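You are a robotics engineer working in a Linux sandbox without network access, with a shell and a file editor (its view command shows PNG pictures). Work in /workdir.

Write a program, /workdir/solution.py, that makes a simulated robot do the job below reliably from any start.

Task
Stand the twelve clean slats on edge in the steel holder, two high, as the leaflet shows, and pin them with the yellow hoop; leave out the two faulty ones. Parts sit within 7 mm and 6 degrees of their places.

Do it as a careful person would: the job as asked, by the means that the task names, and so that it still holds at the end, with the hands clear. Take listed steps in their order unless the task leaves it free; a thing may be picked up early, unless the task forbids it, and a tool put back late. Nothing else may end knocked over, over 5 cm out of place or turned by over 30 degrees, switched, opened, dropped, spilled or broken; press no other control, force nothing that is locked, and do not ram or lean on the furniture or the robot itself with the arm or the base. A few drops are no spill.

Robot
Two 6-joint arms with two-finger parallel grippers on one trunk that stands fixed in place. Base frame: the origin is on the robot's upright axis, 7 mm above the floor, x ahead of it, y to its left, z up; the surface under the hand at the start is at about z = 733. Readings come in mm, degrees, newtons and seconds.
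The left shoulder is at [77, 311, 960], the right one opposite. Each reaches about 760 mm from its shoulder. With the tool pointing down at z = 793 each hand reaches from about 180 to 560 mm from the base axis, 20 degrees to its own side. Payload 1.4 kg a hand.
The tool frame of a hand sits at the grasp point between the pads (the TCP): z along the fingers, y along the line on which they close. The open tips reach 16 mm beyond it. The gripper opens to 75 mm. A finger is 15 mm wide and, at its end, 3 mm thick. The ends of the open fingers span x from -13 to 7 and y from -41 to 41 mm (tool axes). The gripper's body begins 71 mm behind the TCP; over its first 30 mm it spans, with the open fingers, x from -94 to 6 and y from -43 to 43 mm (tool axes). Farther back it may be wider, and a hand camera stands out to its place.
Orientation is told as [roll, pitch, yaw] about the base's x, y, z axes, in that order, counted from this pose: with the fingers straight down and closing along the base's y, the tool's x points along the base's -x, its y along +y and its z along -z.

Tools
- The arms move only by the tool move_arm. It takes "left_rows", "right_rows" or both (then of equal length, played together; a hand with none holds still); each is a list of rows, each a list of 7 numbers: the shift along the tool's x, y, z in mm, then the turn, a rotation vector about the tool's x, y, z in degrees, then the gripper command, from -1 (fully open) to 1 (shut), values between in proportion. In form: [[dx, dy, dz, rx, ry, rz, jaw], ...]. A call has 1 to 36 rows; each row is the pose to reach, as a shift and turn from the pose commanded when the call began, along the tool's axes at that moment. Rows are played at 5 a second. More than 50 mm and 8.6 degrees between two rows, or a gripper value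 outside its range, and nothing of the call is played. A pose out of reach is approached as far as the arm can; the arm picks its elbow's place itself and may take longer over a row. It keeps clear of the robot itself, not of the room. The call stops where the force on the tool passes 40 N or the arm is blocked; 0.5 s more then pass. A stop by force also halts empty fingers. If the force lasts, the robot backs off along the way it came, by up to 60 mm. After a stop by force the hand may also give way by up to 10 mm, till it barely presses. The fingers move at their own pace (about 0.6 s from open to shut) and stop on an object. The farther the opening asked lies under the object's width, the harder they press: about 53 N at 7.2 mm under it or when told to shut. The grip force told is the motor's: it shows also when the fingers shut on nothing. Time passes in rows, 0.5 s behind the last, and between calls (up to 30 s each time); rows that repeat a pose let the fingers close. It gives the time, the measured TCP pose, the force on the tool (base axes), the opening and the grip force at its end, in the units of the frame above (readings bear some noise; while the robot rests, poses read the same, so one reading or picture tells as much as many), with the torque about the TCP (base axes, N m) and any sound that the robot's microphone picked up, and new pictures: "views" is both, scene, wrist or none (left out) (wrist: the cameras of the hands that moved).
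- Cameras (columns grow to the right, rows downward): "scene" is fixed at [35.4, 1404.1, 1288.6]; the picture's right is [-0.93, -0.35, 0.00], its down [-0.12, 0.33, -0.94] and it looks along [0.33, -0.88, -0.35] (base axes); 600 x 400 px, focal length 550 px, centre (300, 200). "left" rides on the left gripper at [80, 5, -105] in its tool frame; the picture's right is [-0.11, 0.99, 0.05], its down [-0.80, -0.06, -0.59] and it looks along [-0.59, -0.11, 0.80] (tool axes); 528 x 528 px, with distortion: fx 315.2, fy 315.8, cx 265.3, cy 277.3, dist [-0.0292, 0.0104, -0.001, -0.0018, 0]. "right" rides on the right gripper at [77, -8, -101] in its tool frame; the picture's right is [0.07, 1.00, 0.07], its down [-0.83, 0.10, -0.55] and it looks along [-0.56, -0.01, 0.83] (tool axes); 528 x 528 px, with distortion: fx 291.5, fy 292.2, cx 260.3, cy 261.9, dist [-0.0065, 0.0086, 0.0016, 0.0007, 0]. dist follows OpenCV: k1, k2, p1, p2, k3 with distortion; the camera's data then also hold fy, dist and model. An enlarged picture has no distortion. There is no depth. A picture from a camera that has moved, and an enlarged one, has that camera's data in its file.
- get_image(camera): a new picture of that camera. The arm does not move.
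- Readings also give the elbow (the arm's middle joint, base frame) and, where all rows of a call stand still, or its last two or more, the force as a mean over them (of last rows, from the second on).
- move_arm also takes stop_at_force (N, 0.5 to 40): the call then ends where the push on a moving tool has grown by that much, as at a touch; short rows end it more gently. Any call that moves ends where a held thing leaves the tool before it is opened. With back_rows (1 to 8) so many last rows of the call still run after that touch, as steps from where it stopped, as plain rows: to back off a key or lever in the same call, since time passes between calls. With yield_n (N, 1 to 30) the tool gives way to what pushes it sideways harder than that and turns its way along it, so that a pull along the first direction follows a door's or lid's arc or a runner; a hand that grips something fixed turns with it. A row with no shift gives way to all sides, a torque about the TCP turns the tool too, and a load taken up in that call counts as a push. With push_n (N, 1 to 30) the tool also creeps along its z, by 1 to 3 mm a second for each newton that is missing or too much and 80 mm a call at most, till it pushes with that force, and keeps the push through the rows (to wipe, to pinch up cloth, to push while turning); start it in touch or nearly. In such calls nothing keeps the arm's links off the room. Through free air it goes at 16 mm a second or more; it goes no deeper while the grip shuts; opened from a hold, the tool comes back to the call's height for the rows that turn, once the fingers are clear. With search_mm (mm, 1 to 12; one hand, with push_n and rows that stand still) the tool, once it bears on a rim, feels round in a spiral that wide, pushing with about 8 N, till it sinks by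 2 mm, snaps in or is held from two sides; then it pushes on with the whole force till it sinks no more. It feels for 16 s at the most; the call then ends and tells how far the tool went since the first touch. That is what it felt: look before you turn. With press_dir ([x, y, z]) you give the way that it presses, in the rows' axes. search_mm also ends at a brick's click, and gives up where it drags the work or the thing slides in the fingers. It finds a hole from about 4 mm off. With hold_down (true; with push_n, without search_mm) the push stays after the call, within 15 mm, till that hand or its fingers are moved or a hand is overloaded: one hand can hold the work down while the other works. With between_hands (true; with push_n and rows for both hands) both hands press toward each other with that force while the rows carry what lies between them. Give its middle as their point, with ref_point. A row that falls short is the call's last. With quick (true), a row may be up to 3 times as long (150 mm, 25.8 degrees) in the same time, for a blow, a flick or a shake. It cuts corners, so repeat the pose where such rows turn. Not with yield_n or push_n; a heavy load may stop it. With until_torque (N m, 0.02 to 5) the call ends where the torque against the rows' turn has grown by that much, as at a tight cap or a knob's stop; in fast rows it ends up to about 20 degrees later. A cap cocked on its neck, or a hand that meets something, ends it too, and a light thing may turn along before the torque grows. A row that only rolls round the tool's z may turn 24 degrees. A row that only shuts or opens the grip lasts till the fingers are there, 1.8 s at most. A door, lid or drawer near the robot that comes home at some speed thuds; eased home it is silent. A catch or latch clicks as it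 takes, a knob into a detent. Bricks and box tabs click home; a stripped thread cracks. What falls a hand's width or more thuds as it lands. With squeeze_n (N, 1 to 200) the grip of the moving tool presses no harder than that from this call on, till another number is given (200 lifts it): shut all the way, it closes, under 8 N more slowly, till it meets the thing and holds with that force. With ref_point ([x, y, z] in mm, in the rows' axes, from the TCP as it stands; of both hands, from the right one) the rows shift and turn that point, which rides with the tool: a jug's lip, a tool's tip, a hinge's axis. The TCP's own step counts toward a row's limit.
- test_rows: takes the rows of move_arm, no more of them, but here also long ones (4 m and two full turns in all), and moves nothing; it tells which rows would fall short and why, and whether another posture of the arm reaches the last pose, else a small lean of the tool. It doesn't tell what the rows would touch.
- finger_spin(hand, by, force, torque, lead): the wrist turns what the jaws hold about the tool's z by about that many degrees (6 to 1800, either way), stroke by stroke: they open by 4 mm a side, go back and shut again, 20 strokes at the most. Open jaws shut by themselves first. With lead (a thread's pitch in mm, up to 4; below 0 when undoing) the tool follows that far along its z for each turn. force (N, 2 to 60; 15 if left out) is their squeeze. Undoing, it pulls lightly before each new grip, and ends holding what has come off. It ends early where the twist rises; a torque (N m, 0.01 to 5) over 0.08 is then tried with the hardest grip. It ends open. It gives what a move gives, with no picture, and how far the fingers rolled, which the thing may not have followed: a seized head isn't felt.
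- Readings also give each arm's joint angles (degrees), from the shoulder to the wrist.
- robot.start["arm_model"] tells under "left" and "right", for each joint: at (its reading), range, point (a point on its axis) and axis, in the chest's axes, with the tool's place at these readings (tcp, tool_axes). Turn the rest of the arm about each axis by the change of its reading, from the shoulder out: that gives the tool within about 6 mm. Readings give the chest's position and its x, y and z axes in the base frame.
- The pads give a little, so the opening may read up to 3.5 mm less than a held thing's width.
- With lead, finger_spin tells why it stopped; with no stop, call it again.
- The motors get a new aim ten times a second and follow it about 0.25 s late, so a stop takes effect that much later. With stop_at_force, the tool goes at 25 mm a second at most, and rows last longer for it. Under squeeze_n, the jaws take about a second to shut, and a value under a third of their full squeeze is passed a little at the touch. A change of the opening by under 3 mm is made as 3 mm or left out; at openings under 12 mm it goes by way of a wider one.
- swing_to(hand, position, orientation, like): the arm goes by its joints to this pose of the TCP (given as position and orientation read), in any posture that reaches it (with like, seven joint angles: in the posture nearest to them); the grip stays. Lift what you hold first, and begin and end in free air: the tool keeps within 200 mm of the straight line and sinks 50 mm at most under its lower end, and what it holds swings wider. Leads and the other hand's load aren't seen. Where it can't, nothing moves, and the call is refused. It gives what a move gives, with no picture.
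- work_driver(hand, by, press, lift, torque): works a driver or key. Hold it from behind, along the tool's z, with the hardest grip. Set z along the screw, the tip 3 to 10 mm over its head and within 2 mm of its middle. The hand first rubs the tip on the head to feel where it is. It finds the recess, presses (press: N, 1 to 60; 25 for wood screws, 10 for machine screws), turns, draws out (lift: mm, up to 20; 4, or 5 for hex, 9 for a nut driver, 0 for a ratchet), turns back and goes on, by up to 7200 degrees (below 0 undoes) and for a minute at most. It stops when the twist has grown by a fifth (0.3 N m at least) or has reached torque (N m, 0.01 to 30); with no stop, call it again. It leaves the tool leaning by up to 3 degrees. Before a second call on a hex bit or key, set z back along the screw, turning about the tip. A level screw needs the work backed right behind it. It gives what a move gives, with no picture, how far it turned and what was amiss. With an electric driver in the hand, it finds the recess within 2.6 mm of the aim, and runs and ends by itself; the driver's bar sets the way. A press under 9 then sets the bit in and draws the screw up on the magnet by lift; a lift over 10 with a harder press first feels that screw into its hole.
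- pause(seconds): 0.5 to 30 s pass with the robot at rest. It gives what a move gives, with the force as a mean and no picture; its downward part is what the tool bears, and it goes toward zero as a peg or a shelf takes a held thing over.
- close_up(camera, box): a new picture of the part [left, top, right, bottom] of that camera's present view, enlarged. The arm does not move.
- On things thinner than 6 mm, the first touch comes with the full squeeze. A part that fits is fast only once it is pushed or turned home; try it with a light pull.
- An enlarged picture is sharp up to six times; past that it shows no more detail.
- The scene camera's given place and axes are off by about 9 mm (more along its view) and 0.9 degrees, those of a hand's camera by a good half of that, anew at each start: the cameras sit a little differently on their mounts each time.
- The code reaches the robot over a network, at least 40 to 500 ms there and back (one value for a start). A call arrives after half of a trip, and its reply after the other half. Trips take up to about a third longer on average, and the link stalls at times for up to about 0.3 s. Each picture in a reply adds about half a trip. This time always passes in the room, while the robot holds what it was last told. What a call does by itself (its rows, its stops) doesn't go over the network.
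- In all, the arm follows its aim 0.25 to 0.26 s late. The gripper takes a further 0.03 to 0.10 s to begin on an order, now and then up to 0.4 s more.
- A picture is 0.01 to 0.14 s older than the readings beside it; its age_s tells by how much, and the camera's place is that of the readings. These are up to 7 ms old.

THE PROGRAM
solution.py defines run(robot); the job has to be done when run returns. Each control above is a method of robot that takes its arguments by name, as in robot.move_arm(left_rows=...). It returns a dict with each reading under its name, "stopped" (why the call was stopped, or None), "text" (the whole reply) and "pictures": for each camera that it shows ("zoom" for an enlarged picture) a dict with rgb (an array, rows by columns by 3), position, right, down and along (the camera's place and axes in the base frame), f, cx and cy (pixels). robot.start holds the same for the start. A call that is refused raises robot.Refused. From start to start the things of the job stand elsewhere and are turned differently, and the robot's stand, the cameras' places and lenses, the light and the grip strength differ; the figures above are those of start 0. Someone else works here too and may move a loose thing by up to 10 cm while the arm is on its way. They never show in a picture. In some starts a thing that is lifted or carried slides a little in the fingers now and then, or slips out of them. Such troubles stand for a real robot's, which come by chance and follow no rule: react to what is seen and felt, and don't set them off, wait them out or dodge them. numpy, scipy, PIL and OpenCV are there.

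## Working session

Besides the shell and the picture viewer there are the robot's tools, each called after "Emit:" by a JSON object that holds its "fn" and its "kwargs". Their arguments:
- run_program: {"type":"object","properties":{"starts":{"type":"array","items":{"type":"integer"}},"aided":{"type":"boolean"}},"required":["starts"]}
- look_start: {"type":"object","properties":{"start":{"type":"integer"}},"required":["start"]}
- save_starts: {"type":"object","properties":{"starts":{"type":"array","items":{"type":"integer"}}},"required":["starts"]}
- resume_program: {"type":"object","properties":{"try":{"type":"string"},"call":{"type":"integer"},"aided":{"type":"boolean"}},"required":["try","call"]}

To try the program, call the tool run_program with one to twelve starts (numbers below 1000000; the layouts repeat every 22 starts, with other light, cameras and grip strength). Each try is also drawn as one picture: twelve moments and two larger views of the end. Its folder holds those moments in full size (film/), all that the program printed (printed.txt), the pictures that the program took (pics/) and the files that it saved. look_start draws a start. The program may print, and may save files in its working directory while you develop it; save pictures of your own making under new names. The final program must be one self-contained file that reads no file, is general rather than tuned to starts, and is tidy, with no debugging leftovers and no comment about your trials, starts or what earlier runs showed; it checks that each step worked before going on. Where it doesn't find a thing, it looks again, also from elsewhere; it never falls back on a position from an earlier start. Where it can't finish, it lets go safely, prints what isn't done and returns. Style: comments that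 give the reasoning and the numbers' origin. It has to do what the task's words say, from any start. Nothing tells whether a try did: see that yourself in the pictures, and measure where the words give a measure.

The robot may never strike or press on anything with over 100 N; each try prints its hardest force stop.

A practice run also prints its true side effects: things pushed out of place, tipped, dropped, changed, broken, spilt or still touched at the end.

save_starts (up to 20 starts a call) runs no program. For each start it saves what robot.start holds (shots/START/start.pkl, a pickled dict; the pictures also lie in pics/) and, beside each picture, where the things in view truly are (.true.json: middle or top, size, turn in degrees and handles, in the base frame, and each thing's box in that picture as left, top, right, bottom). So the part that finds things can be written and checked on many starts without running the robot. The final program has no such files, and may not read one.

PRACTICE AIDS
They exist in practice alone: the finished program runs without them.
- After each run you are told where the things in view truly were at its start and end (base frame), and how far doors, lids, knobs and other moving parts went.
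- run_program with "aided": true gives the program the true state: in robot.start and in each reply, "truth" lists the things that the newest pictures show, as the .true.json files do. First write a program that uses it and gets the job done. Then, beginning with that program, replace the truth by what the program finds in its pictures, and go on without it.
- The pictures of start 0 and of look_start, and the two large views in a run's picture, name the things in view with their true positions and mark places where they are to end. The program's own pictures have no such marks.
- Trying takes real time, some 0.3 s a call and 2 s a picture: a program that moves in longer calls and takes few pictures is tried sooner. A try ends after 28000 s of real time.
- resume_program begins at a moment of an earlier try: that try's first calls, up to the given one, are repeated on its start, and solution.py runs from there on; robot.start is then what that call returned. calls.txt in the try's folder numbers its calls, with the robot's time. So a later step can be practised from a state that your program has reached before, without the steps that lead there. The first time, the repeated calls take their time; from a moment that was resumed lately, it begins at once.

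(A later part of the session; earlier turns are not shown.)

```bash
cd /workdir && sed -n 1330,1740p solution.py
```

```text
        it shows now: the readings of a nearly straight arm are up to 25 mm further off."""
        view, screens = self.look(arm), self.scene.obstacles(slat)
        x, y, z = grid(np.arange(-108, 109, 6), np.arange(-27, 28, 3), (-5, 0, 5))
        seen = search(slat, [view], slat.pose @ shift(x, y, z), screens, doubt=(abs(x) + abs(y) + abs(z)) / 20)
        found = fit(seen, [view], spread((3, 5, 3), (0.2, 0.2, 1)), (5, 3, 2), screens)
        if agreement(found) < 0.55 or norm(seen.middle - slat.middle) > 32:
            self.scene.lose(slat)
            raise Trouble("the slat isn't where it was")
        return shift(*seen.middle - slat.middle)

    def measure_held(self, arm, views):
        """Find how the held thing sits between the pads now: it may have slid."""
        thing, screens = arm.held, self.scene.obstacles(arm.held) + hand_boxes(arm)
        freedom = (SLIDE.reshape(2, 3) @ arm.in_hand[:3, :3] ** 2).ravel()
        thing.pose = arm.tool @ arm.in_hand
        x, z, pitch = grid(np.arange(-32, 33, 4), np.arange(-6, 13, 3), np.arange(-24, 25, 1.5) * DEG)
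        slid = arm.tool @ shift(x, 0, z) @ turn(Y, pitch) @ arm.in_hand
        score = sum(contrast(Edges(view, thing, screens), slid, 2.5) for view in views) - abs(x) / 20
        results = []
        for doubt, thing.pose in ((0, thing.pose), (3.5, slid[np.argmax(score)])):
            found = fit(thing, views, freedom, (5, 3, 2), screens)
            results.append((sum(edges.agree().sum() for edges in found) - doubt, agreement(found), thing.pose))
        _, share, thing.pose = max(results, key=lambda result: result[0])
        if share < 0.35:
            thing.pose = arm.tool @ arm.in_hand
            return False
        arm.in_hand = inv(arm.tool) @ thing.pose
        return True


# ---------------------------------------------------------------------------
# A slat's way: one hand picks it up across its width and holds it out; the other takes it
# by its upper edge and stands it in the holder. No wrist could roll it alone this near the bench.
# ---------------------------------------------------------------------------

ON_EDGE = turn(X, 90 * DEG)                 # a slat's own frame in an upright one
SLAT_POINTS = np.stack(grid((-165, -150, -50, 50, 150, 165), (-24, 24), (-10, 10)), -1)     # to have in view


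def grip_pose(along, pitch, tips):
    """The tool astride a bar that runs along x: pointing ahead by `pitch`, its lowest corner at z = `tips`."""
    return shift(along, 0, tips + TIP_Z * np.cos(pitch) + 5 * abs(np.sin(pitch))) @ turn(Y, -pitch) @ DOWN


def seated(in_hand, axis):
    """A pose in the hand once the pads have centred it and squared its `axis` to themselves."""
    normal = in_hand[:3, axis] * np.sign(in_hand[Y, axis])
    pose = to_pose(np.r_[0, 0, 0, np.cross(normal, [0, 1, 0])]) @ in_hand
    return shift(y=-pose[Y, 3]) @ pose


def lower_balls(arm, q, opening):
    """The balls of the forearm and the empty hand."""
    return arm_balls(arm, q, opening, load=False)[..., len(LINK_BALLS[1]):, :]


class Stacker(Surveyor):

    def pick_options(self, arm, slat, pose):
        """Grips across a slat that lies flat. Beside the hoop or the stack the hand leans away from them."""
        k = self.scene.scale
        flip, along, pitch, lean = grid((0, np.pi), np.arange(-130, 131, 10) * k, np.arange(-20, 41, 5) * DEG,
                                        np.array([0, -10, 10]) * DEG)
        grip = grip_pose(along, pitch, (3 if slat.lying else 6) - THICK / 2 * k)
        pose = pose @ turn(Z, flip)
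        tool = pose @ shift(z=(WIDTH / 2 * k + 4) * abs(lean)) @ turn(X, lean) @ grip
        cost = (along / 65) ** 2 + (pitch / (45 * DEG)) ** 2 + (lean != 0)
        return self.with_room(arm, slat, WIDTH, Options(pose=pose, along=along, grip=grip, tool=tool, cost=cost))

    def edge_options(self, arm, slat, places):
        """Grips on a slat that has come to stand on edge; it can go to one of the `places` as it is."""
        flip, place = grid((0, np.pi), np.arange(len(places)))
        pose, places = slat.pose @ turn(Y, flip), places[place.astype(int)]
        return self.with_room(arm, slat, THICK, Options(pose=pose, place=place.astype(int), cost=places.cost,
                                                        tool=pose @ inv(ON_EDGE) @ places.grip))

    def with_room(self, arm, slat, width, options):
        """The grips that the arm reaches and that have room to `spare` beside the fingers, best first."""
        options, opening = options.in_reach(arm, options.tool, options.tool @ shift(z=-50)), width * self.scene.scale
        balls = lower_balls(arm, options.q, opening)
        above = lower_balls(arm, arm.solve(options.tool @ shift(z=-45))[0], opening)
        options.spare = gap(np.concatenate([balls, (balls + above) / 2, above], 1), self.scene.obstacles(slat) + TRUNK)
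        options.cost += 10 * lack(options.spare, 14)
        clear = (gap(balls, self.scene.bench()) > 0) & (gap(balls[:, CAMERA], self.scene.bench()) > 3)
        return options[(options.spare > 4) & clear].best()

    def slot(self, index):
        """The upright frame of a place in the stack."""
        (layer, place), k = divmod(index, 6), self.scene.scale
        return self.scene.holder.pose @ shift((STOP_X - LENGTH / 2) * k - 1, (POST_Y - THICK * (place + 0.5)) * k,
                                              (BEARER_Z + WIDTH * (layer + 0.5)) * k)

    def offset(self, x, y, z):
        """A shift along the holder's axes."""
        return shift(*self.scene.holder.pose[:3, :3] @ [x, y, z])

    def place_options(self, arm, index):
        """A finger must fit between the slat and the one before. Its outer face slopes by 11 degrees,
        so a slat that leans out by 12 can have its foot in place. Let go, it rights itself: it
        would tip over only beyond atan(19 / 45) = 23 degrees."""
        k = self.scene.scale
        along, pitch, lean, extra = grid(np.arange(-130, 41, 10) * k, np.arange(0, 51, 5) * DEG,
                                         np.array([12] if index == 11 else [12, 6, 0]) * DEG,
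                                         (0, 7, 14) if index % 6 < 2 else (0,))
        out = extra + np.maximum(0, (index % 6 > 0) * 8.5 - WIDTH * k * np.sin(lean))
        foot = shift(0, -THICK / 2 * k, -WIDTH / 2 * k)
        stand = self.slot(index) @ shift(y=-out) @ foot @ turn(X, lean) @ inv(foot)
        grip = grip_pose(along, pitch, WIDTH / 2 * k - 15)
        options = Options(along=along, out=out, stand=stand, grip=grip,
                          cost=(along / 70) ** 2 + (pitch / (45 * DEG)) ** 2 + (out > 0) + out / 10)
        options = options.in_reach(arm, stand @ grip, self.offset(-20, -20, 55) @ stand @ grip)
        balls = lower_balls(arm, options.q, THICK * k + 4)
        options.spare = np.minimum(gap(balls, self.scene.fixtures() + TRUNK),
                                   gap(balls[:, CAMERA], self.scene.obstacles()))
        options.cost += 6 * lack(options.spare, 10)
        return options[options.spare > 3].best()

    def pair_up(self, giver, picks, places):
        """The cheapest pick and place whose grips leave room for each other, or None."""
        taker, k = self.other(giver), self.scene.scale
        giving, taking = hand_balls(giver, WIDTH * k + 10), hand_balls(taker, THICK * k + 14)
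        cost = picks.cost[:, None] + places.cost
        apart = np.argwhere(abs(picks.along[:, None] - places.along) > 42)
        for i, j in apart[np.argsort(cost[tuple(apart.T)])[:400]]:
            if gap_between(moved(turn(X, 90 * DEG * taker.side) @ picks.grip[i], giving),
                           moved(places.grip[j], taking)) > 14:
                return picks[i], places[j]
        return None

    def shut_on(self, arm, width):
        """Shut the fingers and check that they met something that wide; the pads give by up to 3.5 mm."""
        self.grip(arm, 0)
        if arm.opening > width * self.scene.scale + 0.5:
            self.grip(arm, 0)
        if not -4.5 < arm.opening - width * self.scene.scale < 2.5:
            raise Trouble(f"the {arm.name} fingers shut to {arm.opening} mm")

    def pick(self, arm, slat, way):
        scene = self.scene
        axis, width = (Z, THICK) if slat.on_edge else (Y, WIDTH)
        # The spare room is shared out: half inside the fingers, half outside.
        self.set_jaw(arm, width * scene.scale + np.clip(way.spare, 6, 22))
        self.travel(arm, way.tool @ shift(z=-50))
        error = self.sight(arm, slat)
        tool = error @ way.tool
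        self.settle(arm, tool @ shift(z=-24), (5, np.clip(way.spare / 5, 1, 3), 5), tool, 4)
        self.line(arm, tool, mm=12)
        if arm.tool[Z, 3] > tool[Z, 3] + 2.5:
            self.line(arm, tool, touching=True)
        if arm.tool[Z, 3] > tool[Z, 3] + 7:
            raise Trouble("a finger came down on something")
        self.shut_on(arm, width)
        scene.loose.remove(slat)
        slat.lying = False
        arm.held, arm.in_hand = slat, seated(inv(arm.tool) @ error @ way.pose, axis)
        self.line(arm, shift(z=12) @ tool @ shift(z=-25))

    def meeting(self, giver, grip):
        """Where the hands meet, as the slat's upright frame: low, and over bare bench in case it falls."""
        taker, scene = self.other(giver), self.scene
        x, y, z, yaw, pitch, roll = grid(np.arange(330, 560, 45), np.arange(-280, 281, 40), np.arange(70, 280, 40),
                                         np.array([-25, 0, 25]) * DEG, np.array([-15, 0]) * DEG,
                                         np.array([30, 45, 60]) * DEG)
        pose = shift(x, y, scene.bench_z + z) @ turn(Z, yaw) @ turn(Y, pitch) @ turn(X, -roll * taker.side)
        giving = pose @ turn(X, 90 * DEG * taker.side) @ inv(giver.in_hand)
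        below = apply(pose, [(-130, 0, 0), (0, 0, 0), (130, 0, 0)]) * [1, 1, 0] + [0, 0, scene.bench_z + 5]
        cost = (z / 100 + abs(yaw) + 2 * abs(pitch) + abs(roll - 45 * DEG)
                + 2 * lack(np.maximum(distance(below, scene.fixtures()), 0), 60).mean(1)
                + 0.5 * lack(np.maximum(distance(below, scene.obstacles()), 0), 60).mean(1))
        options = Options(pose=pose, cost=cost).in_reach(giver, giving, giving @ shift(z=-45))
        options.q_giver = options.q
        options = options.in_reach(taker, options.pose @ grip, options.pose @ grip @ shift(z=-55)).best()
        for first in range(0, len(options), 30):
            some = options[first:first + 30]
            clear = ((self.clearance(giver, some.q_giver, 70, alone=True) > MARGIN + 6)
                     & (self.clearance(taker, some.q, 50, alone=True) > MARGIN + 6))
            if clear.any():
                return some.pose[clear][0]
        raise Trouble("the hands find no place to meet")

    def hand_over(self, giver, grip):
        taker, slat, k = self.other(giver), giver.held, self.scene.scale
        upright = turn(X, -90 * DEG * taker.side)
        pose = self.meeting(giver, grip)
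        self.travel(giver, pose @ inv(giver.in_hand @ upright))
        self.set_jaw(taker, THICK * k + 22)
        self.travel(taker, pose @ grip @ shift(z=-55))
        expected = giver.tool @ giver.in_hand
        if not self.measure_held(giver, [self.look(taker)]):
            raise Trouble("the slat that is held out can't be made out")
        # Its ends hardly show from here, and the hands must keep their distance: ignore a lengthwise slide.
        giver.in_hand = giver.in_hand @ shift((inv(slat.pose) @ expected)[X, 3])
        tool = giver.tool @ giver.in_hand @ upright @ grip
        self.settle(taker, tool, (4, 2.5, 1.5), tool, 4)
        self.shut_on(taker, THICK)
        taker.held, taker.in_hand = slat, seated(inv(taker.tool) @ giver.tool @ giver.in_hand @ upright @ ON_EDGE, Z)
        giver.held = None
        self.grip(giver, WIDTH * k + 18)
        self.line(giver, giver.tool @ shift(z=-45))

    def place(self, arm, way):
        scene, slat, other = self.scene, arm.held, self.other(arm)
        stand = way.stand @ ON_EDGE
        above = self.offset(-20, -20, 55) @ stand
        if (above - other.tool)[Y, 3] * other.side > 170:       # the other arm reaches across: don't shut it in
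            self.park(other)
        self.travel(arm, above @ inv(arm.in_hand))
        self.view_from(other, apply(above, SLAT_POINTS * scene.scale), (-0.2, other.side, 1), 270, scene.fixtures(),
                       stand @ inv(arm.in_hand))
        if not self.measure_held(arm, [self.look(other)]):
            raise Trouble("the slat over the holder can't be made out")
        tool = stand @ inv(arm.in_hand)
        self.line(arm, self.offset(-6, -5, 9) @ tool)
        self.settle(arm, self.offset(-1, -2, 4) @ tool, (2.5, 2, 2), scene.holder.pose, 3)
        if not way.out:     # the slat's foot closes up the row; one slat slides at about its weight, 1.3 N
            self.line(arm, self.offset(1.5, 0.5, 3) @ tool, force=scene.holder.pose[:3, :3] @ [1, 1.5, 0])
        self.line(arm, self.offset(2, -0.3, -2) @ tool, mm=5, touching=True)
        if arm.tool[Z, 3] > tool[Z, 3] + 1.5:
            self.line(arm, self.offset(1, -1, -3) @ tool, touching=True)
        self.grip(arm, THICK * scene.scale + 3.5)
        arm.held = None
        slat.pose = self.slot(len(scene.stack)) @ shift(y=-way.out) @ ON_EDGE
        scene.stack.append(slat)
        self.line(arm, shift(z=12) @ tool, self.offset(-3, 0, 26) @ tool, self.offset(-20, -20, 55) @ tool, mm=9)

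    def push_options(self, arm, start, end):
        """Tool poses that put the shut fingers' tips at `start`, free to go on to `end` with nothing
        but the tips touching."""
        circle = np.arange(0, 360, 15) * DEG
        bearing, tilt, yaw = grid(circle, np.arange(15, 61, 7.5) * DEG, circle)
        tool = shift(*start) @ turn(Z, bearing) @ turn(Y, -tilt) @ turn(Z, yaw - bearing) @ DOWN @ shift(z=-TIP_Z)
        options = Options(tool=tool, cost=(tilt / (60 * DEG)) ** 2 + 2 * (tool[:, :3, X] @ unit(end - start)) ** 2)
        options = options.in_reach(arm, shift(*end - start) @ tool, tool, shift(z=25) @ tool @ shift(z=-25)).best(600)
        balls = lower_balls(arm, options.q, 0)
        back = norm(balls[..., :3] - end, axis=-1)
        room = distance(balls[..., :3], self.scene.obstacles() + self.scene.bench() + TRUNK) - balls[..., 3]
        options.spare = np.where(back > 18, room / np.minimum(back, 70), 1).min(1)
        options.cost += 6 * lack(options.spare, 0.25)
        return options[options.spare > 0.05].best()

    def push(self, index, spot, axis, force):
        """Push a standing slat home along an axis of the holder, at a `spot` of its upright frame."""
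        slat, slot = self.scene.stack[index], self.slot(index)
        way_in = slot[:3, axis]
        stroke = (slot[:3, 3] - slat.middle) @ way_in
        was, slat.pose = slat.pose, shift(*stroke * way_in) @ slat.pose
        end = apply(slat.pose @ inv(ON_EDGE), np.multiply(spot, self.scene.scale)) - 3 * way_in
        ways = {arm: self.push_options(arm, end - (stroke + 9) * way_in, end) for arm in self.arms}
        slat.pose = was
        arm = min(self.arms, key=lambda arm: ways[arm].cost.min(initial=np.inf))
        if not len(ways[arm]):
            raise Trouble("no hand gets at the slat to push it home")
        tool = ways[arm].tool[0]
        clear = shift(z=25) @ tool @ shift(z=-25)
        self.set_jaw(arm, 0)
        self.travel(arm, clear)
        self.settle(arm, tool, (4, 3, 1.5), slot, 4)
        self.line(arm, shift(*(stroke + 10) * way_in) @ tool, mm=5, force=force * way_in)
        self.line(arm, shift(z=6) @ tool, clear, mm=12, touching=True)

    def inspect(self, index):
        """Look at a slat in the holder from the open side. Gives its step from its place, or None."""
        scene, slat = self.scene, self.scene.stack[index]
        # Edges along which it meets other slats don't show.
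        seams = [(pose, half + [-3, 1.5, 1.5])
                 for other in scene.stack if other is not slat for pose, half in other.boxes()]
        x, y, yaw = grid(np.arange(-40, 9, 4), np.arange(-36, 9, 2), np.arange(-8, 8.1, 1) * DEG)
        poses = self.slot(index) @ shift(x, y) @ turn(Z, yaw) @ ON_EDGE
        # It can't be inside its neighbour, nor, in the upper row, out beyond the lower one.
        outmost = -40 if index < 6 else -THICK * (11.5 - index)
        poses = poses[(y + 100 * abs(yaw) < 7) & (y > outmost)]
        for direction in ((-0.2, -1, 1), (-0.7, -1, 0.7), (0.2, -0.6, 1)):
            self.view_from(self.right, apply(slat.pose, SLAT_POINTS * scene.scale), direction, 270, scene.fixtures())
            view, hand = self.look(self.right), hand_boxes(self.left)
            # The holes in the same picture make the measure free of the camera's own error.
            fit(scene.holder, [view], spread((1, 1, 0.1), (0.01, 0.01, 0.5)), (3, 2),
                scene.obstacles(scene.holder) + hand)
            screens = scene.fixtures() + hand + seams
            seen = search(slat, [view], poses, screens, doubt=norm(poses[:, :3, 3] - slat.middle, axis=1) / 20)
            share = agreement(fit(seen, [view], spread((10, 0.5, 10), (0.3, 3, 0.3)), (5, 3, 2), screens), 20)
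            off = to_step(inv(self.slot(index)) @ seen.pose @ inv(ON_EDGE))
            if share > 0.55 and outmost < off[Y] < 5:
                slat.pose = seen.pose
                return off
        return None

    def true_up(self, index):
        """Check a slat, and push it home if need be: the hoop's legs pass only 3.5 mm from a tight row.
        If harder pushes don't close the gap, it may stay, as long as it is within the task's 7 mm."""
        for attempt, slack in enumerate((1.6, 2.6, 3.6, 6.0)):
            off = self.inspect(index)
            if off is None:
                break
            if -off[X] > max(slack, 5):
                self.push(index, (-LENGTH / 2, 0, -5), X, 2 + attempt)
            elif -off[Y] + 100 * abs(off[5]) > slack:       # the gap over the bearer where it is wider
                # Low down, or the slat would tip before it slides.
                self.push(index, (0, -THICK / 2, 8 - WIDTH / 2), Y, 2.5 + 2 * attempt)
            else:
                return
        raise Trouble(f"slat {index + 1} doesn't stand in its place")


# ---------------------------------------------------------------------------
# Slats out of a grip's reach: a hand held flat reaches some 150 mm farther, hooks its
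# fingertips over the far edge and rakes them in.
# ---------------------------------------------------------------------------

RAKE_STEP, RAKE_STEPS = 14.0, 12
# Pitch, roll, and how far the tips pass the far edge. Beyond 44 degrees of pitch the hand lies on
# its side, or its camera would touch the bench. Short of the edge the tips drag by friction alone:
# the pads (roll 0) slip by about 15 % of the way, the fingers' backs by 75 %.
RAKE_HANDS = np.array([(35, 0, 9), (38, 0, -15), (44, 0, -22), (44, 0, -35)]
                      + [(pitch, side * 85, hook) for side in (1, -1)
                         for pitch, hook in ((45, 9), (55, 9), (62, 9), (65, 5), (63, -3), (60, -15))])


class Raker(Stacker):

    def strokes(self, arm, pose, boxes):
        """All strokes by which the arm can rake a slat that lies at `pose`, and where each leaves it."""
        k, foot = self.scene.scale, arm.base[:3, 3]
        side = -np.sign(apply(inv(pose), foot)[Y])          # of the far edge
        along, slant = grid(np.array([-125, -90, -50, 50, 90, 125]) * k, np.array([-90, -55, -28, 0, 28, 55, 90]) * DEG)
        # Pulled near one end, a slat follows like a trailer: its other end hardly moves sideways.
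        ahead, across = RAKE_STEP * np.sin(slant), -RAKE_STEP * side * np.cos(slant)
        swing = across * (1 - 0.3 * abs(np.sin(slant))) / (along + np.sign(along) * LENGTH / 2 * k)
        step = shift(along + ahead, across) @ turn(Z, swing) @ shift(-along)
        poses = np.array([pose @ np.linalg.matrix_power(step, n) for n in range(RAKE_STEPS + 1)])
        pitch, roll, hook = RAKE_HANDS.T[..., None, None]
        tips = (poses @ shift(along, side * (WIDTH / 2 * k + hook), THICK / 2 * k - 2))[..., :3, 3]
        outward = unit((tips - foot) * [1, 1, 0])
        tools = (shift(*np.moveaxis(tips, -1, 0)) @ turn(Z, np.arctan2(outward[..., Y], outward[..., X]))
                 @ turn(Y, -pitch * DEG) @ turn(Z, roll * DEG) @ DOWN @ shift(z=2 - TIP_Z))
        room = distance(apply(poses, Slat.edges[0][::2] * k), boxes).min(-1)
        good = (arm.solve(tools)[1] > 1) & (room >= min(8, room[0, 0] - 1.5))
        good &= (outward * poses[..., :3, Y]).sum(-1) * side > 0.45
        slip = np.where(hook > 0, 0, np.where(roll == 0, 0.15, 0.75))
        good &= np.where(hook > 0, abs(slant) < 60 * DEG,
                         slip * abs(across) * np.arange(RAKE_STEPS + 1)[:, None] < WIDTH * k + hook - 4)
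        good = np.logical_and.accumulate(good, 1)
        hand = hand_balls(arm, 0)
        good[good] = gap(moved(tools[good], hand[hand[:, Z] < -25]), boxes + self.scene.bench()) > 3
        effort = np.where(np.logical_and.accumulate(good, 1), pitch / 100 + (9 - hook) / 40 + 4 * slip, np.inf)
        steps, stroke = np.nonzero(np.isfinite(effort.min(0)))
        return Options(poses=np.swapaxes(poses, 0, 1)[stroke], pose=poses[steps, stroke], steps=steps,
                       tools=tools[effort.argmin(0)[steps, stroke], :, stroke],
                       cost=0.6 + steps / 30 + effort.min(0)[steps, stroke] + abs(slant[stroke]) / 2)[steps > 0]

    def plan_raking(self, giver, slat, places, most):
        """A list of at `most` so many (arm, stroke) that get a slat into the giver's reach, or None."""
        along = np.array([-115, -75, -35]) * self.scene.scale
        along = along[(abs(along[:, None] - places.along) > 52).any(1)][:2]
        flip, along, pitch = grid((0, np.pi), along, np.array([20, 35]) * DEG)
        grips = turn(Z, flip) @ grip_pose(along, pitch, 0)
        boxes = [box for box in self.scene.obstacles(slat) if norm(box[0][:3, 3] - slat.middle) < 600]

        def stretch(poses):
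            """How long the arm would have to be for the easiest grip. It is 516 mm long."""
            tools = poses[:, None] @ grips
            q = giver.solve(tools)[0]
            short = norm((giver.tool_at(q) - tools)[..., :3, 3], axis=-1)
            beyond = np.maximum(abs(q - giver.errors[0]) - LIMITS[1] + 4 * DEG, 0)[..., 3:].sum(-1) / DEG
            return (short + 516 * np.cos((q[..., 2] - STRAIGHT) / 2) + 3 * beyond).min(1)

        plans = [(0.0, 0.0, slat.pose, [])]
        for _ in range(most):
            longer = []
            for _, cost, pose, before in plans:
                for arm in self.arms:
                    strokes = self.strokes(arm, pose, boxes)
                    rank = cost + strokes.cost + np.maximum(stretch(strokes.pose) - 460, 0) / 15
                    longer += [(rank[i], cost + strokes.cost[i], strokes.pose[i], before + [(arm, strokes[i])])
                               for i in np.argsort(rank)[:60]]
            plans = []
            for plan in sorted(longer, key=lambda plan: plan[0]):       # keep the best that differ
                if len(plans) < 10 and all(abs(apply(plan[2] - kept[2], SLAT_POINTS)).max() > 25 for kept in plans):
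                    plans.append(plan)
            for _, _, pose, plan in plans[:5]:
                if stretch(pose[None]) < 490 and self.pair_up(giver, self.pick_options(giver, slat, pose), places):
                    return plan
        return None

    def bring_nearer(self, giver, slat, places):
        """Do the next step that brings a slat into the giver's reach, if there is one."""
        scene = self.scene
        plan = self.plan_raking(giver, slat, places, 2)
        if not plan:
            loose, scene.loose = scene.loose, [slat]
            plan = self.plan_raking(giver, slat, places, 5)
            scene.loose = loose
            if not plan:
                return False
            swept = [box for _, stroke in plan for pose in stroke.poses[stroke.steps::-2]
                     for box in Slat(pose, scene.scale).boxes()]
            for other in loose:
                if other is not slat and gap(moved(other.pose, other.balls * scene.scale), swept) < 10:
                    return self.set_aside(giver, other, swept)
        self.rake(plan[0][0], slat, plan[0][1])
        return True

    def set_aside(self, arm, slat, swept):
        """Lay a slat as near by as it can be while well clear of the boxes `swept`."""
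        scene = self.scene
        x, y, angle = grid(np.arange(-100, 41, 20), np.arange(-300, 301, 20), np.arange(-30, 31, 15) * DEG)
        poses = shift(x, y) @ slat.pose @ turn(Z, angle)
        balls = moved(poses, slat.balls * scene.scale)
        good = (gap(balls, scene.obstacles(slat)) > 25) & scene.on_bench(balls)
        good &= (gap(balls + [0, 0, 60, 0], TRUNK) > 15) & (gap(balls, swept) > 25)
        cost = np.hypot(x, y) + 150 * abs(angle) + 400 * lack(gap(balls, swept), 70)
        scene.borrowed.setdefault(slat, slat.pose)
```

```bash
cd /workdir && sed -n 1740,2133p solution.py
```

```text
        scene.borrowed.setdefault(slat, slat.pose)
        return self.shift_slat(arm, slat, Options(pose=poses, cost=cost)[good].best(150).pose)

    def shift_slat(self, arm, slat, poses):
        """Carry a slat to the first of the poses that the arm can lay it at, if there is one."""
        picks = self.pick_options(arm, slat, slat.pose)
        for pose in poses:
            tools = pose @ inv(slat.pose) @ picks.tool
            ways = picks[:].in_reach(arm, tools, tools @ shift(z=-50))
            ways = ways[gap(lower_balls(arm, ways.q, 60), self.scene.obstacles(slat) + TRUNK) > 3].best()
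            if len(ways):
                tool = pose @ inv(slat.pose) @ ways.tool[0]
                self.pick(arm, slat, ways[0])
                self.lay_down(arm, tool, pose)
                return True
        return False

    def lay_down(self, arm, tool, pose):
        slat = arm.held
        self.travel(arm, shift(z=12) @ tool @ shift(z=-25))
        self.line(arm, tool, mm=10, touching=True)
        self.grip(arm, arm.opening + 12)
        arm.held, slat.pose, slat.lying = None, pose, True
        self.scene.loose.append(slat)
        self.line(arm, tool @ shift(z=-50))
        self.find_again(arm, slat)

    def rake(self, arm, slat, stroke):
        tools = stroke.tools[:stroke.steps + 1]
        press = np.array([0, 0, -3.0])      # about twice the slat's weight keeps the fingers on the edge
        self.set_jaw(arm, 0)
        self.travel(arm, shift(z=22) @ tools[0] @ shift(z=-25))
        self.line(arm, shift(z=12) @ tools[0])
        self.line(arm, tools[0], force=press)
        self.line(arm, *tools[1:], mm=8, force=press + 2 * unit(tools[-1, :3, 3] - tools[0, :3, 3]))
        slat.pose = stroke.pose
        self.line(arm, shift(z=18) @ tools[-1], shift(z=30) @ tools[-1] @ shift(z=-20), touching=True)
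        self.find_again(arm, slat)

    def find_again(self, arm, slat):
        """Look for a slat that has been moved to about its pose."""
        scene = self.scene
        self.view_from(arm, apply(slat.pose, SLAT_POINTS * 1.3), (-0.3, 0, 1), 300, scene.obstacles(*scene.loose))
        scene.lose(slat)
        scene.update_slats([self.look(arm)])
        if scene.astray:
            self.look_again()


# ---------------------------------------------------------------------------
# The hoop: its legs have 1.5 mm of play in the holes, and their round ends find in from about 3 mm
# ---------------------------------------------------------------------------

HOLE_DEPTH = 24.5
HOOP_POINTS = np.stack(grid((-98, 98), (-12, 12), (-172, -150, -80, 5)), -1)       # to have in view


class Pinner(Raker):

    def hoop_place(self, lift, x=0.0, y=0.0):
        """The upright hoop with its legs' ends `lift` mm over the holes."""
        return self.scene.holder.pose @ shift(x, y, (BEARER_Z + LEG_LENGTH) * self.scene.scale + lift)

    def over_stack(self):
        """Where the legs clear the posts by 35 mm, on their way down the stack's open side."""
        return 105 * self.scene.scale + 35, -38, -25

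    def legs_ends(self, pose):
        """Where the legs of a hoop at `pose` end, counted from the holes' mouths."""
        k = self.scene.scale
        return apply(inv(self.scene.holder.pose) @ pose, (0, 0, -LEG_LENGTH * k)) - [0, 0, BEARER_Z * k]

    def measure_hoop(self, eye):
        """Find the hoop near where it should be, in two enlarged views some 60 degrees apart."""
        scene, hoop, views = self.scene, self.scene.hoop, []
        points = apply(hoop.pose, HOOP_POINTS * hoop.scale)
        directions = [(-1, 0.6 * eye.side, 0.8), (0.1, eye.side, 0.8)]
        for direction in sorted(directions, key=lambda way: (hoop.middle - eye.tool[:3, 3]) @ unit(np.array(way))):
            self.view_from(eye, points, direction, 270, scene.obstacles(hoop), unlike=views)
            views.append(self.look(eye, points))
        hand = hand_boxes(self.other(eye))
        if self.other(eye).held:
            for view in views:
                scene.register(view, scene.obstacles(scene.holder) + hand)
        screens = scene.obstacles(hoop) + hand
        x, y, roll, pitch = grid(*[np.arange(-16, 17, 4)] * 2, *[np.arange(-13.5, 14, 1.5) * DEG] * 2)
        seen = search(hoop, views, hoop.pose @ shift(x, y) @ turn(Y, pitch) @ turn(X, roll), screens, 3)
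        fit(seen, views, spread(4, 3), (5, 3), screens)
        # The long legs outweigh the bar and their own ends, which alone tell the height: seek that apart.
        seen = search(seen, views, seen.pose @ shift(z=np.arange(-28, 29)), screens, 3)
        if agreement(fit(seen, views, spread(4, 3), (3, 2), screens), 60) < 0.5:
            return False
        hoop.pose = seen.pose
        return True

    def hoop_grips(self, arm):
        """Grips on the sleeve, from any side of it, with which the arm reaches the holes too."""
        scene = self.scene
        flip, along, pitch, roll = grid((0, np.pi), (0, -20), np.arange(0, 61, 5) * DEG, np.arange(-100, 101, 5) * DEG)
        pose = scene.hoop.pose @ turn(Z, flip)
        # 30 mm in from the tips, so that a slide doesn't lose it; if it lies on the bench, as deep as they get.
        grip = turn(X, roll) @ shift(along) @ turn(Y, -pitch) @ DOWN @ shift(z=30 - TIP_Z)
        lowest = apply(pose @ grip, corners((-6, -15, TIP_Z), (7, 15, TIP_Z)))[..., Z].min(1)
        back = np.maximum(scene.bench_z + 1 - lowest, 0) / np.cos(pitch)
        grip = grip @ shift(z=-back)
        options = Options(pose=pose, tool=pose @ grip, cost=pitch ** 2 + roll ** 2 + abs(along) / 100 + back / 3)
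        stations = (pose, shift(z=120) @ pose, self.hoop_place(*self.over_stack()), self.hoop_place(-25, 0, -25))
        options = options.in_reach(arm, *[station @ grip for station in stations], options.tool @ shift(z=-50))
        balls = lower_balls(arm, options.q, 40)
        return options[(gap(balls, scene.obstacles(scene.hoop) + TRUNK) > 5) & (gap(balls, scene.bench()) > 0)
                       & (gap(balls[:, CAMERA], scene.hoop.boxes() + scene.bench()) > 8)].best()

    def take_hoop(self):
        """The left hand is the first choice: that leaves the holder's open side to the right camera."""
        hoop = self.scene.hoop
        ways = {arm: self.hoop_grips(arm) for arm in self.arms}
        arm = min(self.arms, key=lambda arm: ways[arm].cost.min(initial=np.inf) - 2 * arm.side)
        if not len(ways[arm]):
            raise Trouble("no hand gets at the hoop")
        way = ways[arm][0]
        self.set_jaw(arm, 40)
        self.travel(arm, way.tool @ shift(z=-50))
        self.settle(arm, way.tool, (3, 1.5, 2), way.tool, 4)
        self.shut_on(arm, 2 * SLEEVE_RADIUS)
        arm.held, arm.in_hand = hoop, inv(arm.tool) @ way.pose
        arm.in_hand[Y, 3] = 0
        return arm

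    def bring_hoop(self, arm):
        """Out of its block, over the posts and the stack, then down the stack's open side."""
        grip = inv(arm.in_hand)
        self.line(arm, shift(z=70) @ arm.tool, mm=8, touching=True)
        self.travel(arm, self.hoop_place(*self.over_stack()) @ grip)
        self.line(arm, self.hoop_place(100, 0, -25) @ grip, self.hoop_place(22, 0, -14) @ grip)

    def lower_hoop(self, arm, x, y):
        """Try the legs at one spot with about 3 N; pressed harder on the rim, the hoop would fold over."""
        grip, ends = inv(arm.in_hand), apply(arm.in_hand, (0, 0, -LEG_LENGTH * self.scene.scale))
        for lift in (11, 9, 7, 5, 3.5):     # in small steps, so that no joint has to turn back
            self.line(arm, self.hoop_place(lift, x, y) @ grip)
        self.settle(arm, self.hoop_place(2.5, x, y) @ grip, (1.2, 1.2, 3), self.scene.holder.pose, 4, ends)
        for lift, stir in ((-1, 0), (-5, 0), (-8, 4), (-11, 7)):
            ring = [self.hoop_place(lift, x + stir * np.cos(a), y + stir * np.sin(a)) for a in np.arange(0, 6.3, 0.9)]
            self.line(arm, *np.array(ring + [self.hoop_place(lift, x, y)]) @ grip, mm=3, touching=True)
            if self.legs_ends(arm.tool @ arm.in_hand)[Z] < -5:
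                self.line(arm, self.hoop_place(-HOLE_DEPTH - 6) @ grip, mm=4, touching=True)
                return self.legs_ends(arm.tool @ arm.in_hand)[Z] < -14
        return False

    def insert_hoop(self, arm):
        """Look, try and look again, till the legs are seen to be in. Later tries feel round the holes."""
        hoop = arm.held
        for x, y in ((0, 0), (0, 0), (-2, 0), (0, 2), (2, 0), (0, -2), (-3, 2), (3, 2), (3, -2), (-3, -2)):
            for _ in range(3):
                self.settle(arm, self.hoop_place(14, 0, -3) @ inv(arm.in_hand), 3)
                if self.measure_held_hoop(arm) < 6:
                    break
            if self.lower_hoop(arm, x, y):
                self.measure_held_hoop(arm)
                *aside, lift = self.legs_ends(hoop.pose)
                if norm(aside) < 12 and lift < -12:
                    return
            self.line(arm, shift(z=14 - self.legs_ends(arm.tool @ arm.in_hand)[Z]) @ arm.tool, mm=8, touching=True)
        raise Trouble("the hoop's legs don't go into the holes")

    def measure_held_hoop(self, arm):
        """Find how the hoop hangs in the fingers. Gives how far its legs' ends were off."""
        hoop = arm.held
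        hoop.pose = expected = arm.tool @ arm.in_hand
        if not self.measure_hoop(self.other(arm)):
            raise Trouble("the hoop in the hand can't be made out")
        arm.in_hand = inv(arm.tool) @ hoop.pose
        return norm(self.legs_ends(hoop.pose) - self.legs_ends(expected))

    def release_hoop(self, arm):
        """Leave it leaning on the slats, by 2 degrees; the other way, the holes' play would let its bar go 8 mm off."""
        hoop, arm.held = arm.held, None     # the holes bear its weight now; else the hand would spring up as it opens
        hoop.pose = self.hoop_place(self.legs_ends(hoop.pose)[Z], 0, 5) @ turn(X, -2 * DEG)
        self.line(arm, shift(z=-2) @ hoop.pose @ inv(arm.in_hand), mm=3, force=self.scene.holder.pose[:3, Y])
        self.grip(arm, 40)
        self.line(arm, arm.tool @ shift(z=-50), mm=12)

    def in_holes(self):
        """Only in the holes can the legs end this low this near to them: the bearers are 28 mm wide."""
        hoop = self.scene.hoop
        if not hoop or any(arm.held is hoop for arm in self.arms):
            return False
        *aside, lift = self.legs_ends(hoop.pose)
        return norm(aside) < 12 and lift < 5 - HOLE_DEPTH * hoop.scale and hoop.pose[Z, Z] > np.cos(10 * DEG)

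    def pinned(self):
        """In the holes, and upright or leaning on the slats."""
        return self.in_holes() and -2 * DEG < self.scene.hoop.pose[:3, Z] @ self.scene.holder.pose[:3, Y] < 4 * DEG

    def check_hoop(self):
        hoop = self.scene.hoop
        if not (hoop and self.measure_hoop(self.left if self.legs_ends(hoop.pose)[Y] > 100 else self.right)):
            self.scene.hoop = None
            raise Trouble("the hoop isn't where it was")

    def pin(self):
        """Put the hoop in; one that is in already but leans away from the slats is only set upright."""
        self.check_hoop()
        for _ in range(3):
            if self.pinned():
                return
            in_holes, arm = self.in_holes(), self.take_hoop()
            if not in_holes:
                self.bring_hoop(arm)
                self.insert_hoop(arm)
            self.release_hoop(arm)
            self.check_hoop()
        if not self.pinned():
            raise Trouble("the hoop doesn't stand upright in its holes")


# ---------------------------------------------------------------------------
# The job
# ---------------------------------------------------------------------------

class Job(Pinner):

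    def choose(self):
        """The arm that picks, the slat, and how to pick it up and place it; or None after raking one nearer.

        Each hand fills the three places of a layer that are nearer to it, with slats from the other side.
        """
        scene, index = self.scene, len(self.scene.stack)
        clean = [slat for slat in scene.loose if slat not in scene.faulty()]
        fallen = [slat for slat in clean if not slat.lying]
        givers = self.arms[::-1] if index % 6 < 3 else self.arms
        for giver, slats in ([(giver, fallen) for giver in givers]
                             + [(giver, [slat for slat in clean if self.aside(slat, giver) > 0]) for giver in givers]
                             + [(giver, [slat for slat in clean if self.aside(slat, giver) < 0]) for giver in givers]):
            taker, ways = self.other(giver), []
            places = self.place_options(taker, index) if slats else []
            for slat in slats if len(places) else []:
                if slat.on_edge:
                    picks = self.edge_options(taker, slat, places)
                    ways += [(taker, slat, picks[0], places[picks.place[0]])] if len(picks) else []
                elif pair := self.pair_up(giver, self.pick_options(giver, slat, slat.pose), places):
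                    ways.append((giver, slat, *pair))
            if ways:        # near ones first: that clears the bench under the way of the others
                return min(ways, key=lambda way: way[2].cost + way[3].cost + self.aside(way[1], giver) / 100)
            for slat in sorted(slats, key=lambda slat: norm(slat.middle - giver.base[:3, 3])):
                if slat.lying and len(places) and self.bring_nearer(giver, slat, places):
                    return None
        raise Trouble("no clean slat is within reach")

    def aside(self, slat, arm):
        """How far a slat lies to that arm's side of the stack."""
        return (apply(inv(self.scene.holder.pose), slat.middle)[Y] - 80) * arm.side

    def add_slat(self):
        for _ in range(15):
            chosen = self.choose()
            if chosen:
                arm, slat, pick, place = chosen
                on_edge = slat.on_edge
                self.pick(arm, slat, pick)
                if not on_edge:
                    self.hand_over(arm, place.grip)
                    arm = self.other(arm)
                self.place(arm, place)
                return self.true_up(len(self.scene.stack) - 1)
        raise Trouble("raking brings no slat within reach")

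    def out_of_place(self):
        """The faulty slats that had to make way and aren't back yet."""
        return [slat for slat, home in self.scene.borrowed.items() if slat in self.scene.faulty()
                and (norm(slat.middle - home[:3, 3]) > 25 or abs(slat.pose[:3, X] @ home[:3, X]) < np.cos(15 * DEG))]

    def put_back(self):
        for slat in self.out_of_place()[::-1]:
            home = self.scene.borrowed[slat]
            arm = min(self.arms, key=lambda arm: norm(arm.base[:3, 3] - home[:3, 3]))
            if slat not in self.scene.loose or not self.shift_slat(arm, slat, [home, home @ turn(Z, np.pi)]):
                raise Trouble("a faulty slat can't be carried back")
        if self.out_of_place():
            raise Trouble("a faulty slat isn't back in its place")

    def put_down(self, arm):
        """Lay what a hand holds on the nearest bare bench, on whichever side of it suits the grip."""
        scene, thing = self.scene, arm.held
        sides = np.array([90, 270] if thing is scene.hoop else [0, 90, 180, 270]) * DEG
        x, y, yaw, roll, lift = grid(np.arange(-120, 121, 40), np.arange(-600, 761, 40), np.arange(0, 360, 20) * DEG,
                                     sides, (0, 10, 20))
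        height = abs(turn(X, roll)[:, Z, :3]) @ thing.shape[0][1] * scene.scale
        pose = scene.holder.pose @ shift(x, y, height + lift) @ turn(Z, yaw) @ turn(X, roll)
        tool = pose @ inv(arm.in_hand)
        options = Options(pose=pose, tool=tool, cost=norm((tool - arm.tool)[:, :3, 3], axis=1) / 200 + lift / 2)
        options = options.in_reach(arm, tool, shift(z=50) @ tool, tool @ shift(z=-40))
        balls = moved(options.pose, thing.balls * scene.scale)
        homes = [box for home in scene.borrowed.values() for box in Slat(home, scene.scale).boxes()]
        room = gap(balls, scene.obstacles(thing) + scene.unsurveyed() + homes)
        options.cost += 5 * lack(room, 60) + abs(options.q - arm.q).max(1) / (90 * DEG)
        options = options[(room > 12) & scene.on_bench(balls)].best(600)
        balls = lower_balls(arm, options.q, arm.opening + 14)
        options = options[(gap(balls, scene.obstacles(thing) + TRUNK) > 8) & (gap(balls, scene.bench()) > 0)]
        if not len(options):
            raise Trouble("there is no bare bench within reach")
        self.travel(arm, shift(z=50) @ options.tool[0])
        self.line(arm, shift(z=-3) @ options.tool[0], mm=8, touching=True)

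    def let_go(self, arm):
        """Open the fingers if they are shut on something, and draw back from whatever is near."""
        if arm.jaw == 1 and arm.opening > 5:
            self.grip(arm, arm.opening + 10)
        if arm.held and arm.held is not self.other(arm).held:
            self.scene.lose(arm.held)
        arm.held = None
        back, up = grid((45, 20, 0), (45, 20, 0))
        tools = shift(z=up) @ arm.tool @ shift(z=-back)
        options = Options(tool=tools, cost=-back / 100).in_reach(arm, tools)
        if len(options):
            options.cost -= np.minimum(self.clearance(arm, options.q), 2 * MARGIN) / 10
            self.line(arm, options.best().tool[0], mm=12, touching=True)

    def clear_hands(self):
        """Get both hands empty and out of the way, whatever they were at."""
        for arm in self.arms:
            if not arm.held or arm.opening < 5 or arm.held is self.other(arm).held:
                with suppress(*self.mishaps):
                    self.let_go(arm)
        for arm in sorted(self.arms, key=lambda arm: bool(arm.held)):
            if arm.held:
                self.put_down(arm)
                self.let_go(arm)
            with suppress(*self.mishaps):
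                self.park(arm)
        for arm in self.arms:
            self.park(arm)

    def recover(self):
        """After a mishap, see how everything stands now."""
        scene = self.scene
        self.clear_hands()
        if not scene.surveyed:
            return
        if scene.astray and len(scene.stack) < 12:
            # A slat that slipped out over the holder may have landed on edge by its place.
            slat = scene.astray.pop()
            slat.pose, slat.lying = self.slot(len(scene.stack)) @ ON_EDGE, False
            scene.stack.append(slat)
        while scene.stack and self.inspect(len(scene.stack) - 1) is None:
            scene.lose(scene.stack[-1])
        self.look_again()
        if not scene.hoop or any(not slat.lying for slat in scene.astray):
            raise Trouble("something that has fallen can't be found, and may lie in the hands' way")
        if scene.stack:
            self.true_up(len(scene.stack) - 1)

    def persist(self, step, done):
        """Repeat a step till `done`. After a mishap, look again and vary the way; give up after five in a row."""
        mishaps = 0
        while mishaps < 5:
            try:
                if mishaps:
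                    self.recover()
                if done():
                    return True
                step()
                mishaps = 0
            except self.mishaps as mishap:
                print("Mishap:", mishap)
                mishaps += 1
            for arm in self.arms:
                arm.whim = 0.4 * mishaps
        return False

    def work(self):
        if self.persist(self.survey, lambda: self.scene.surveyed):
            if self.persist(self.add_slat, lambda: len(self.scene.stack) == 12):
                with suppress(*self.mishaps):
                    self.true_up(5)         # work on the upper row may have loosened the lower one
                self.persist(self.pin, self.pinned)
            self.persist(self.put_back, lambda: not self.out_of_place())

    def undone(self):
        checks = ((len(self.scene.stack) < 12, f"only {len(self.scene.stack)} of the 12 slats stand in the holder"),
                  (not self.pinned(), "the hoop doesn't pin them"),
                  (self.out_of_place(), "a faulty slat isn't back in its place"),
                  (any(arm.held for arm in self.arms), "a hand found nowhere to lay down what it holds"))
        return [text for failed, text in checks if failed]


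def run(robot):
    job = Job(robot)
    job.work()
    for _ in range(3):
        with suppress(*job.mishaps):
            job.clear_hands()
            break
    print("Not done: " + "; ".join(job.undone()) if job.undone() else "Done: twelve slats stand in the holder, pinned.")
```

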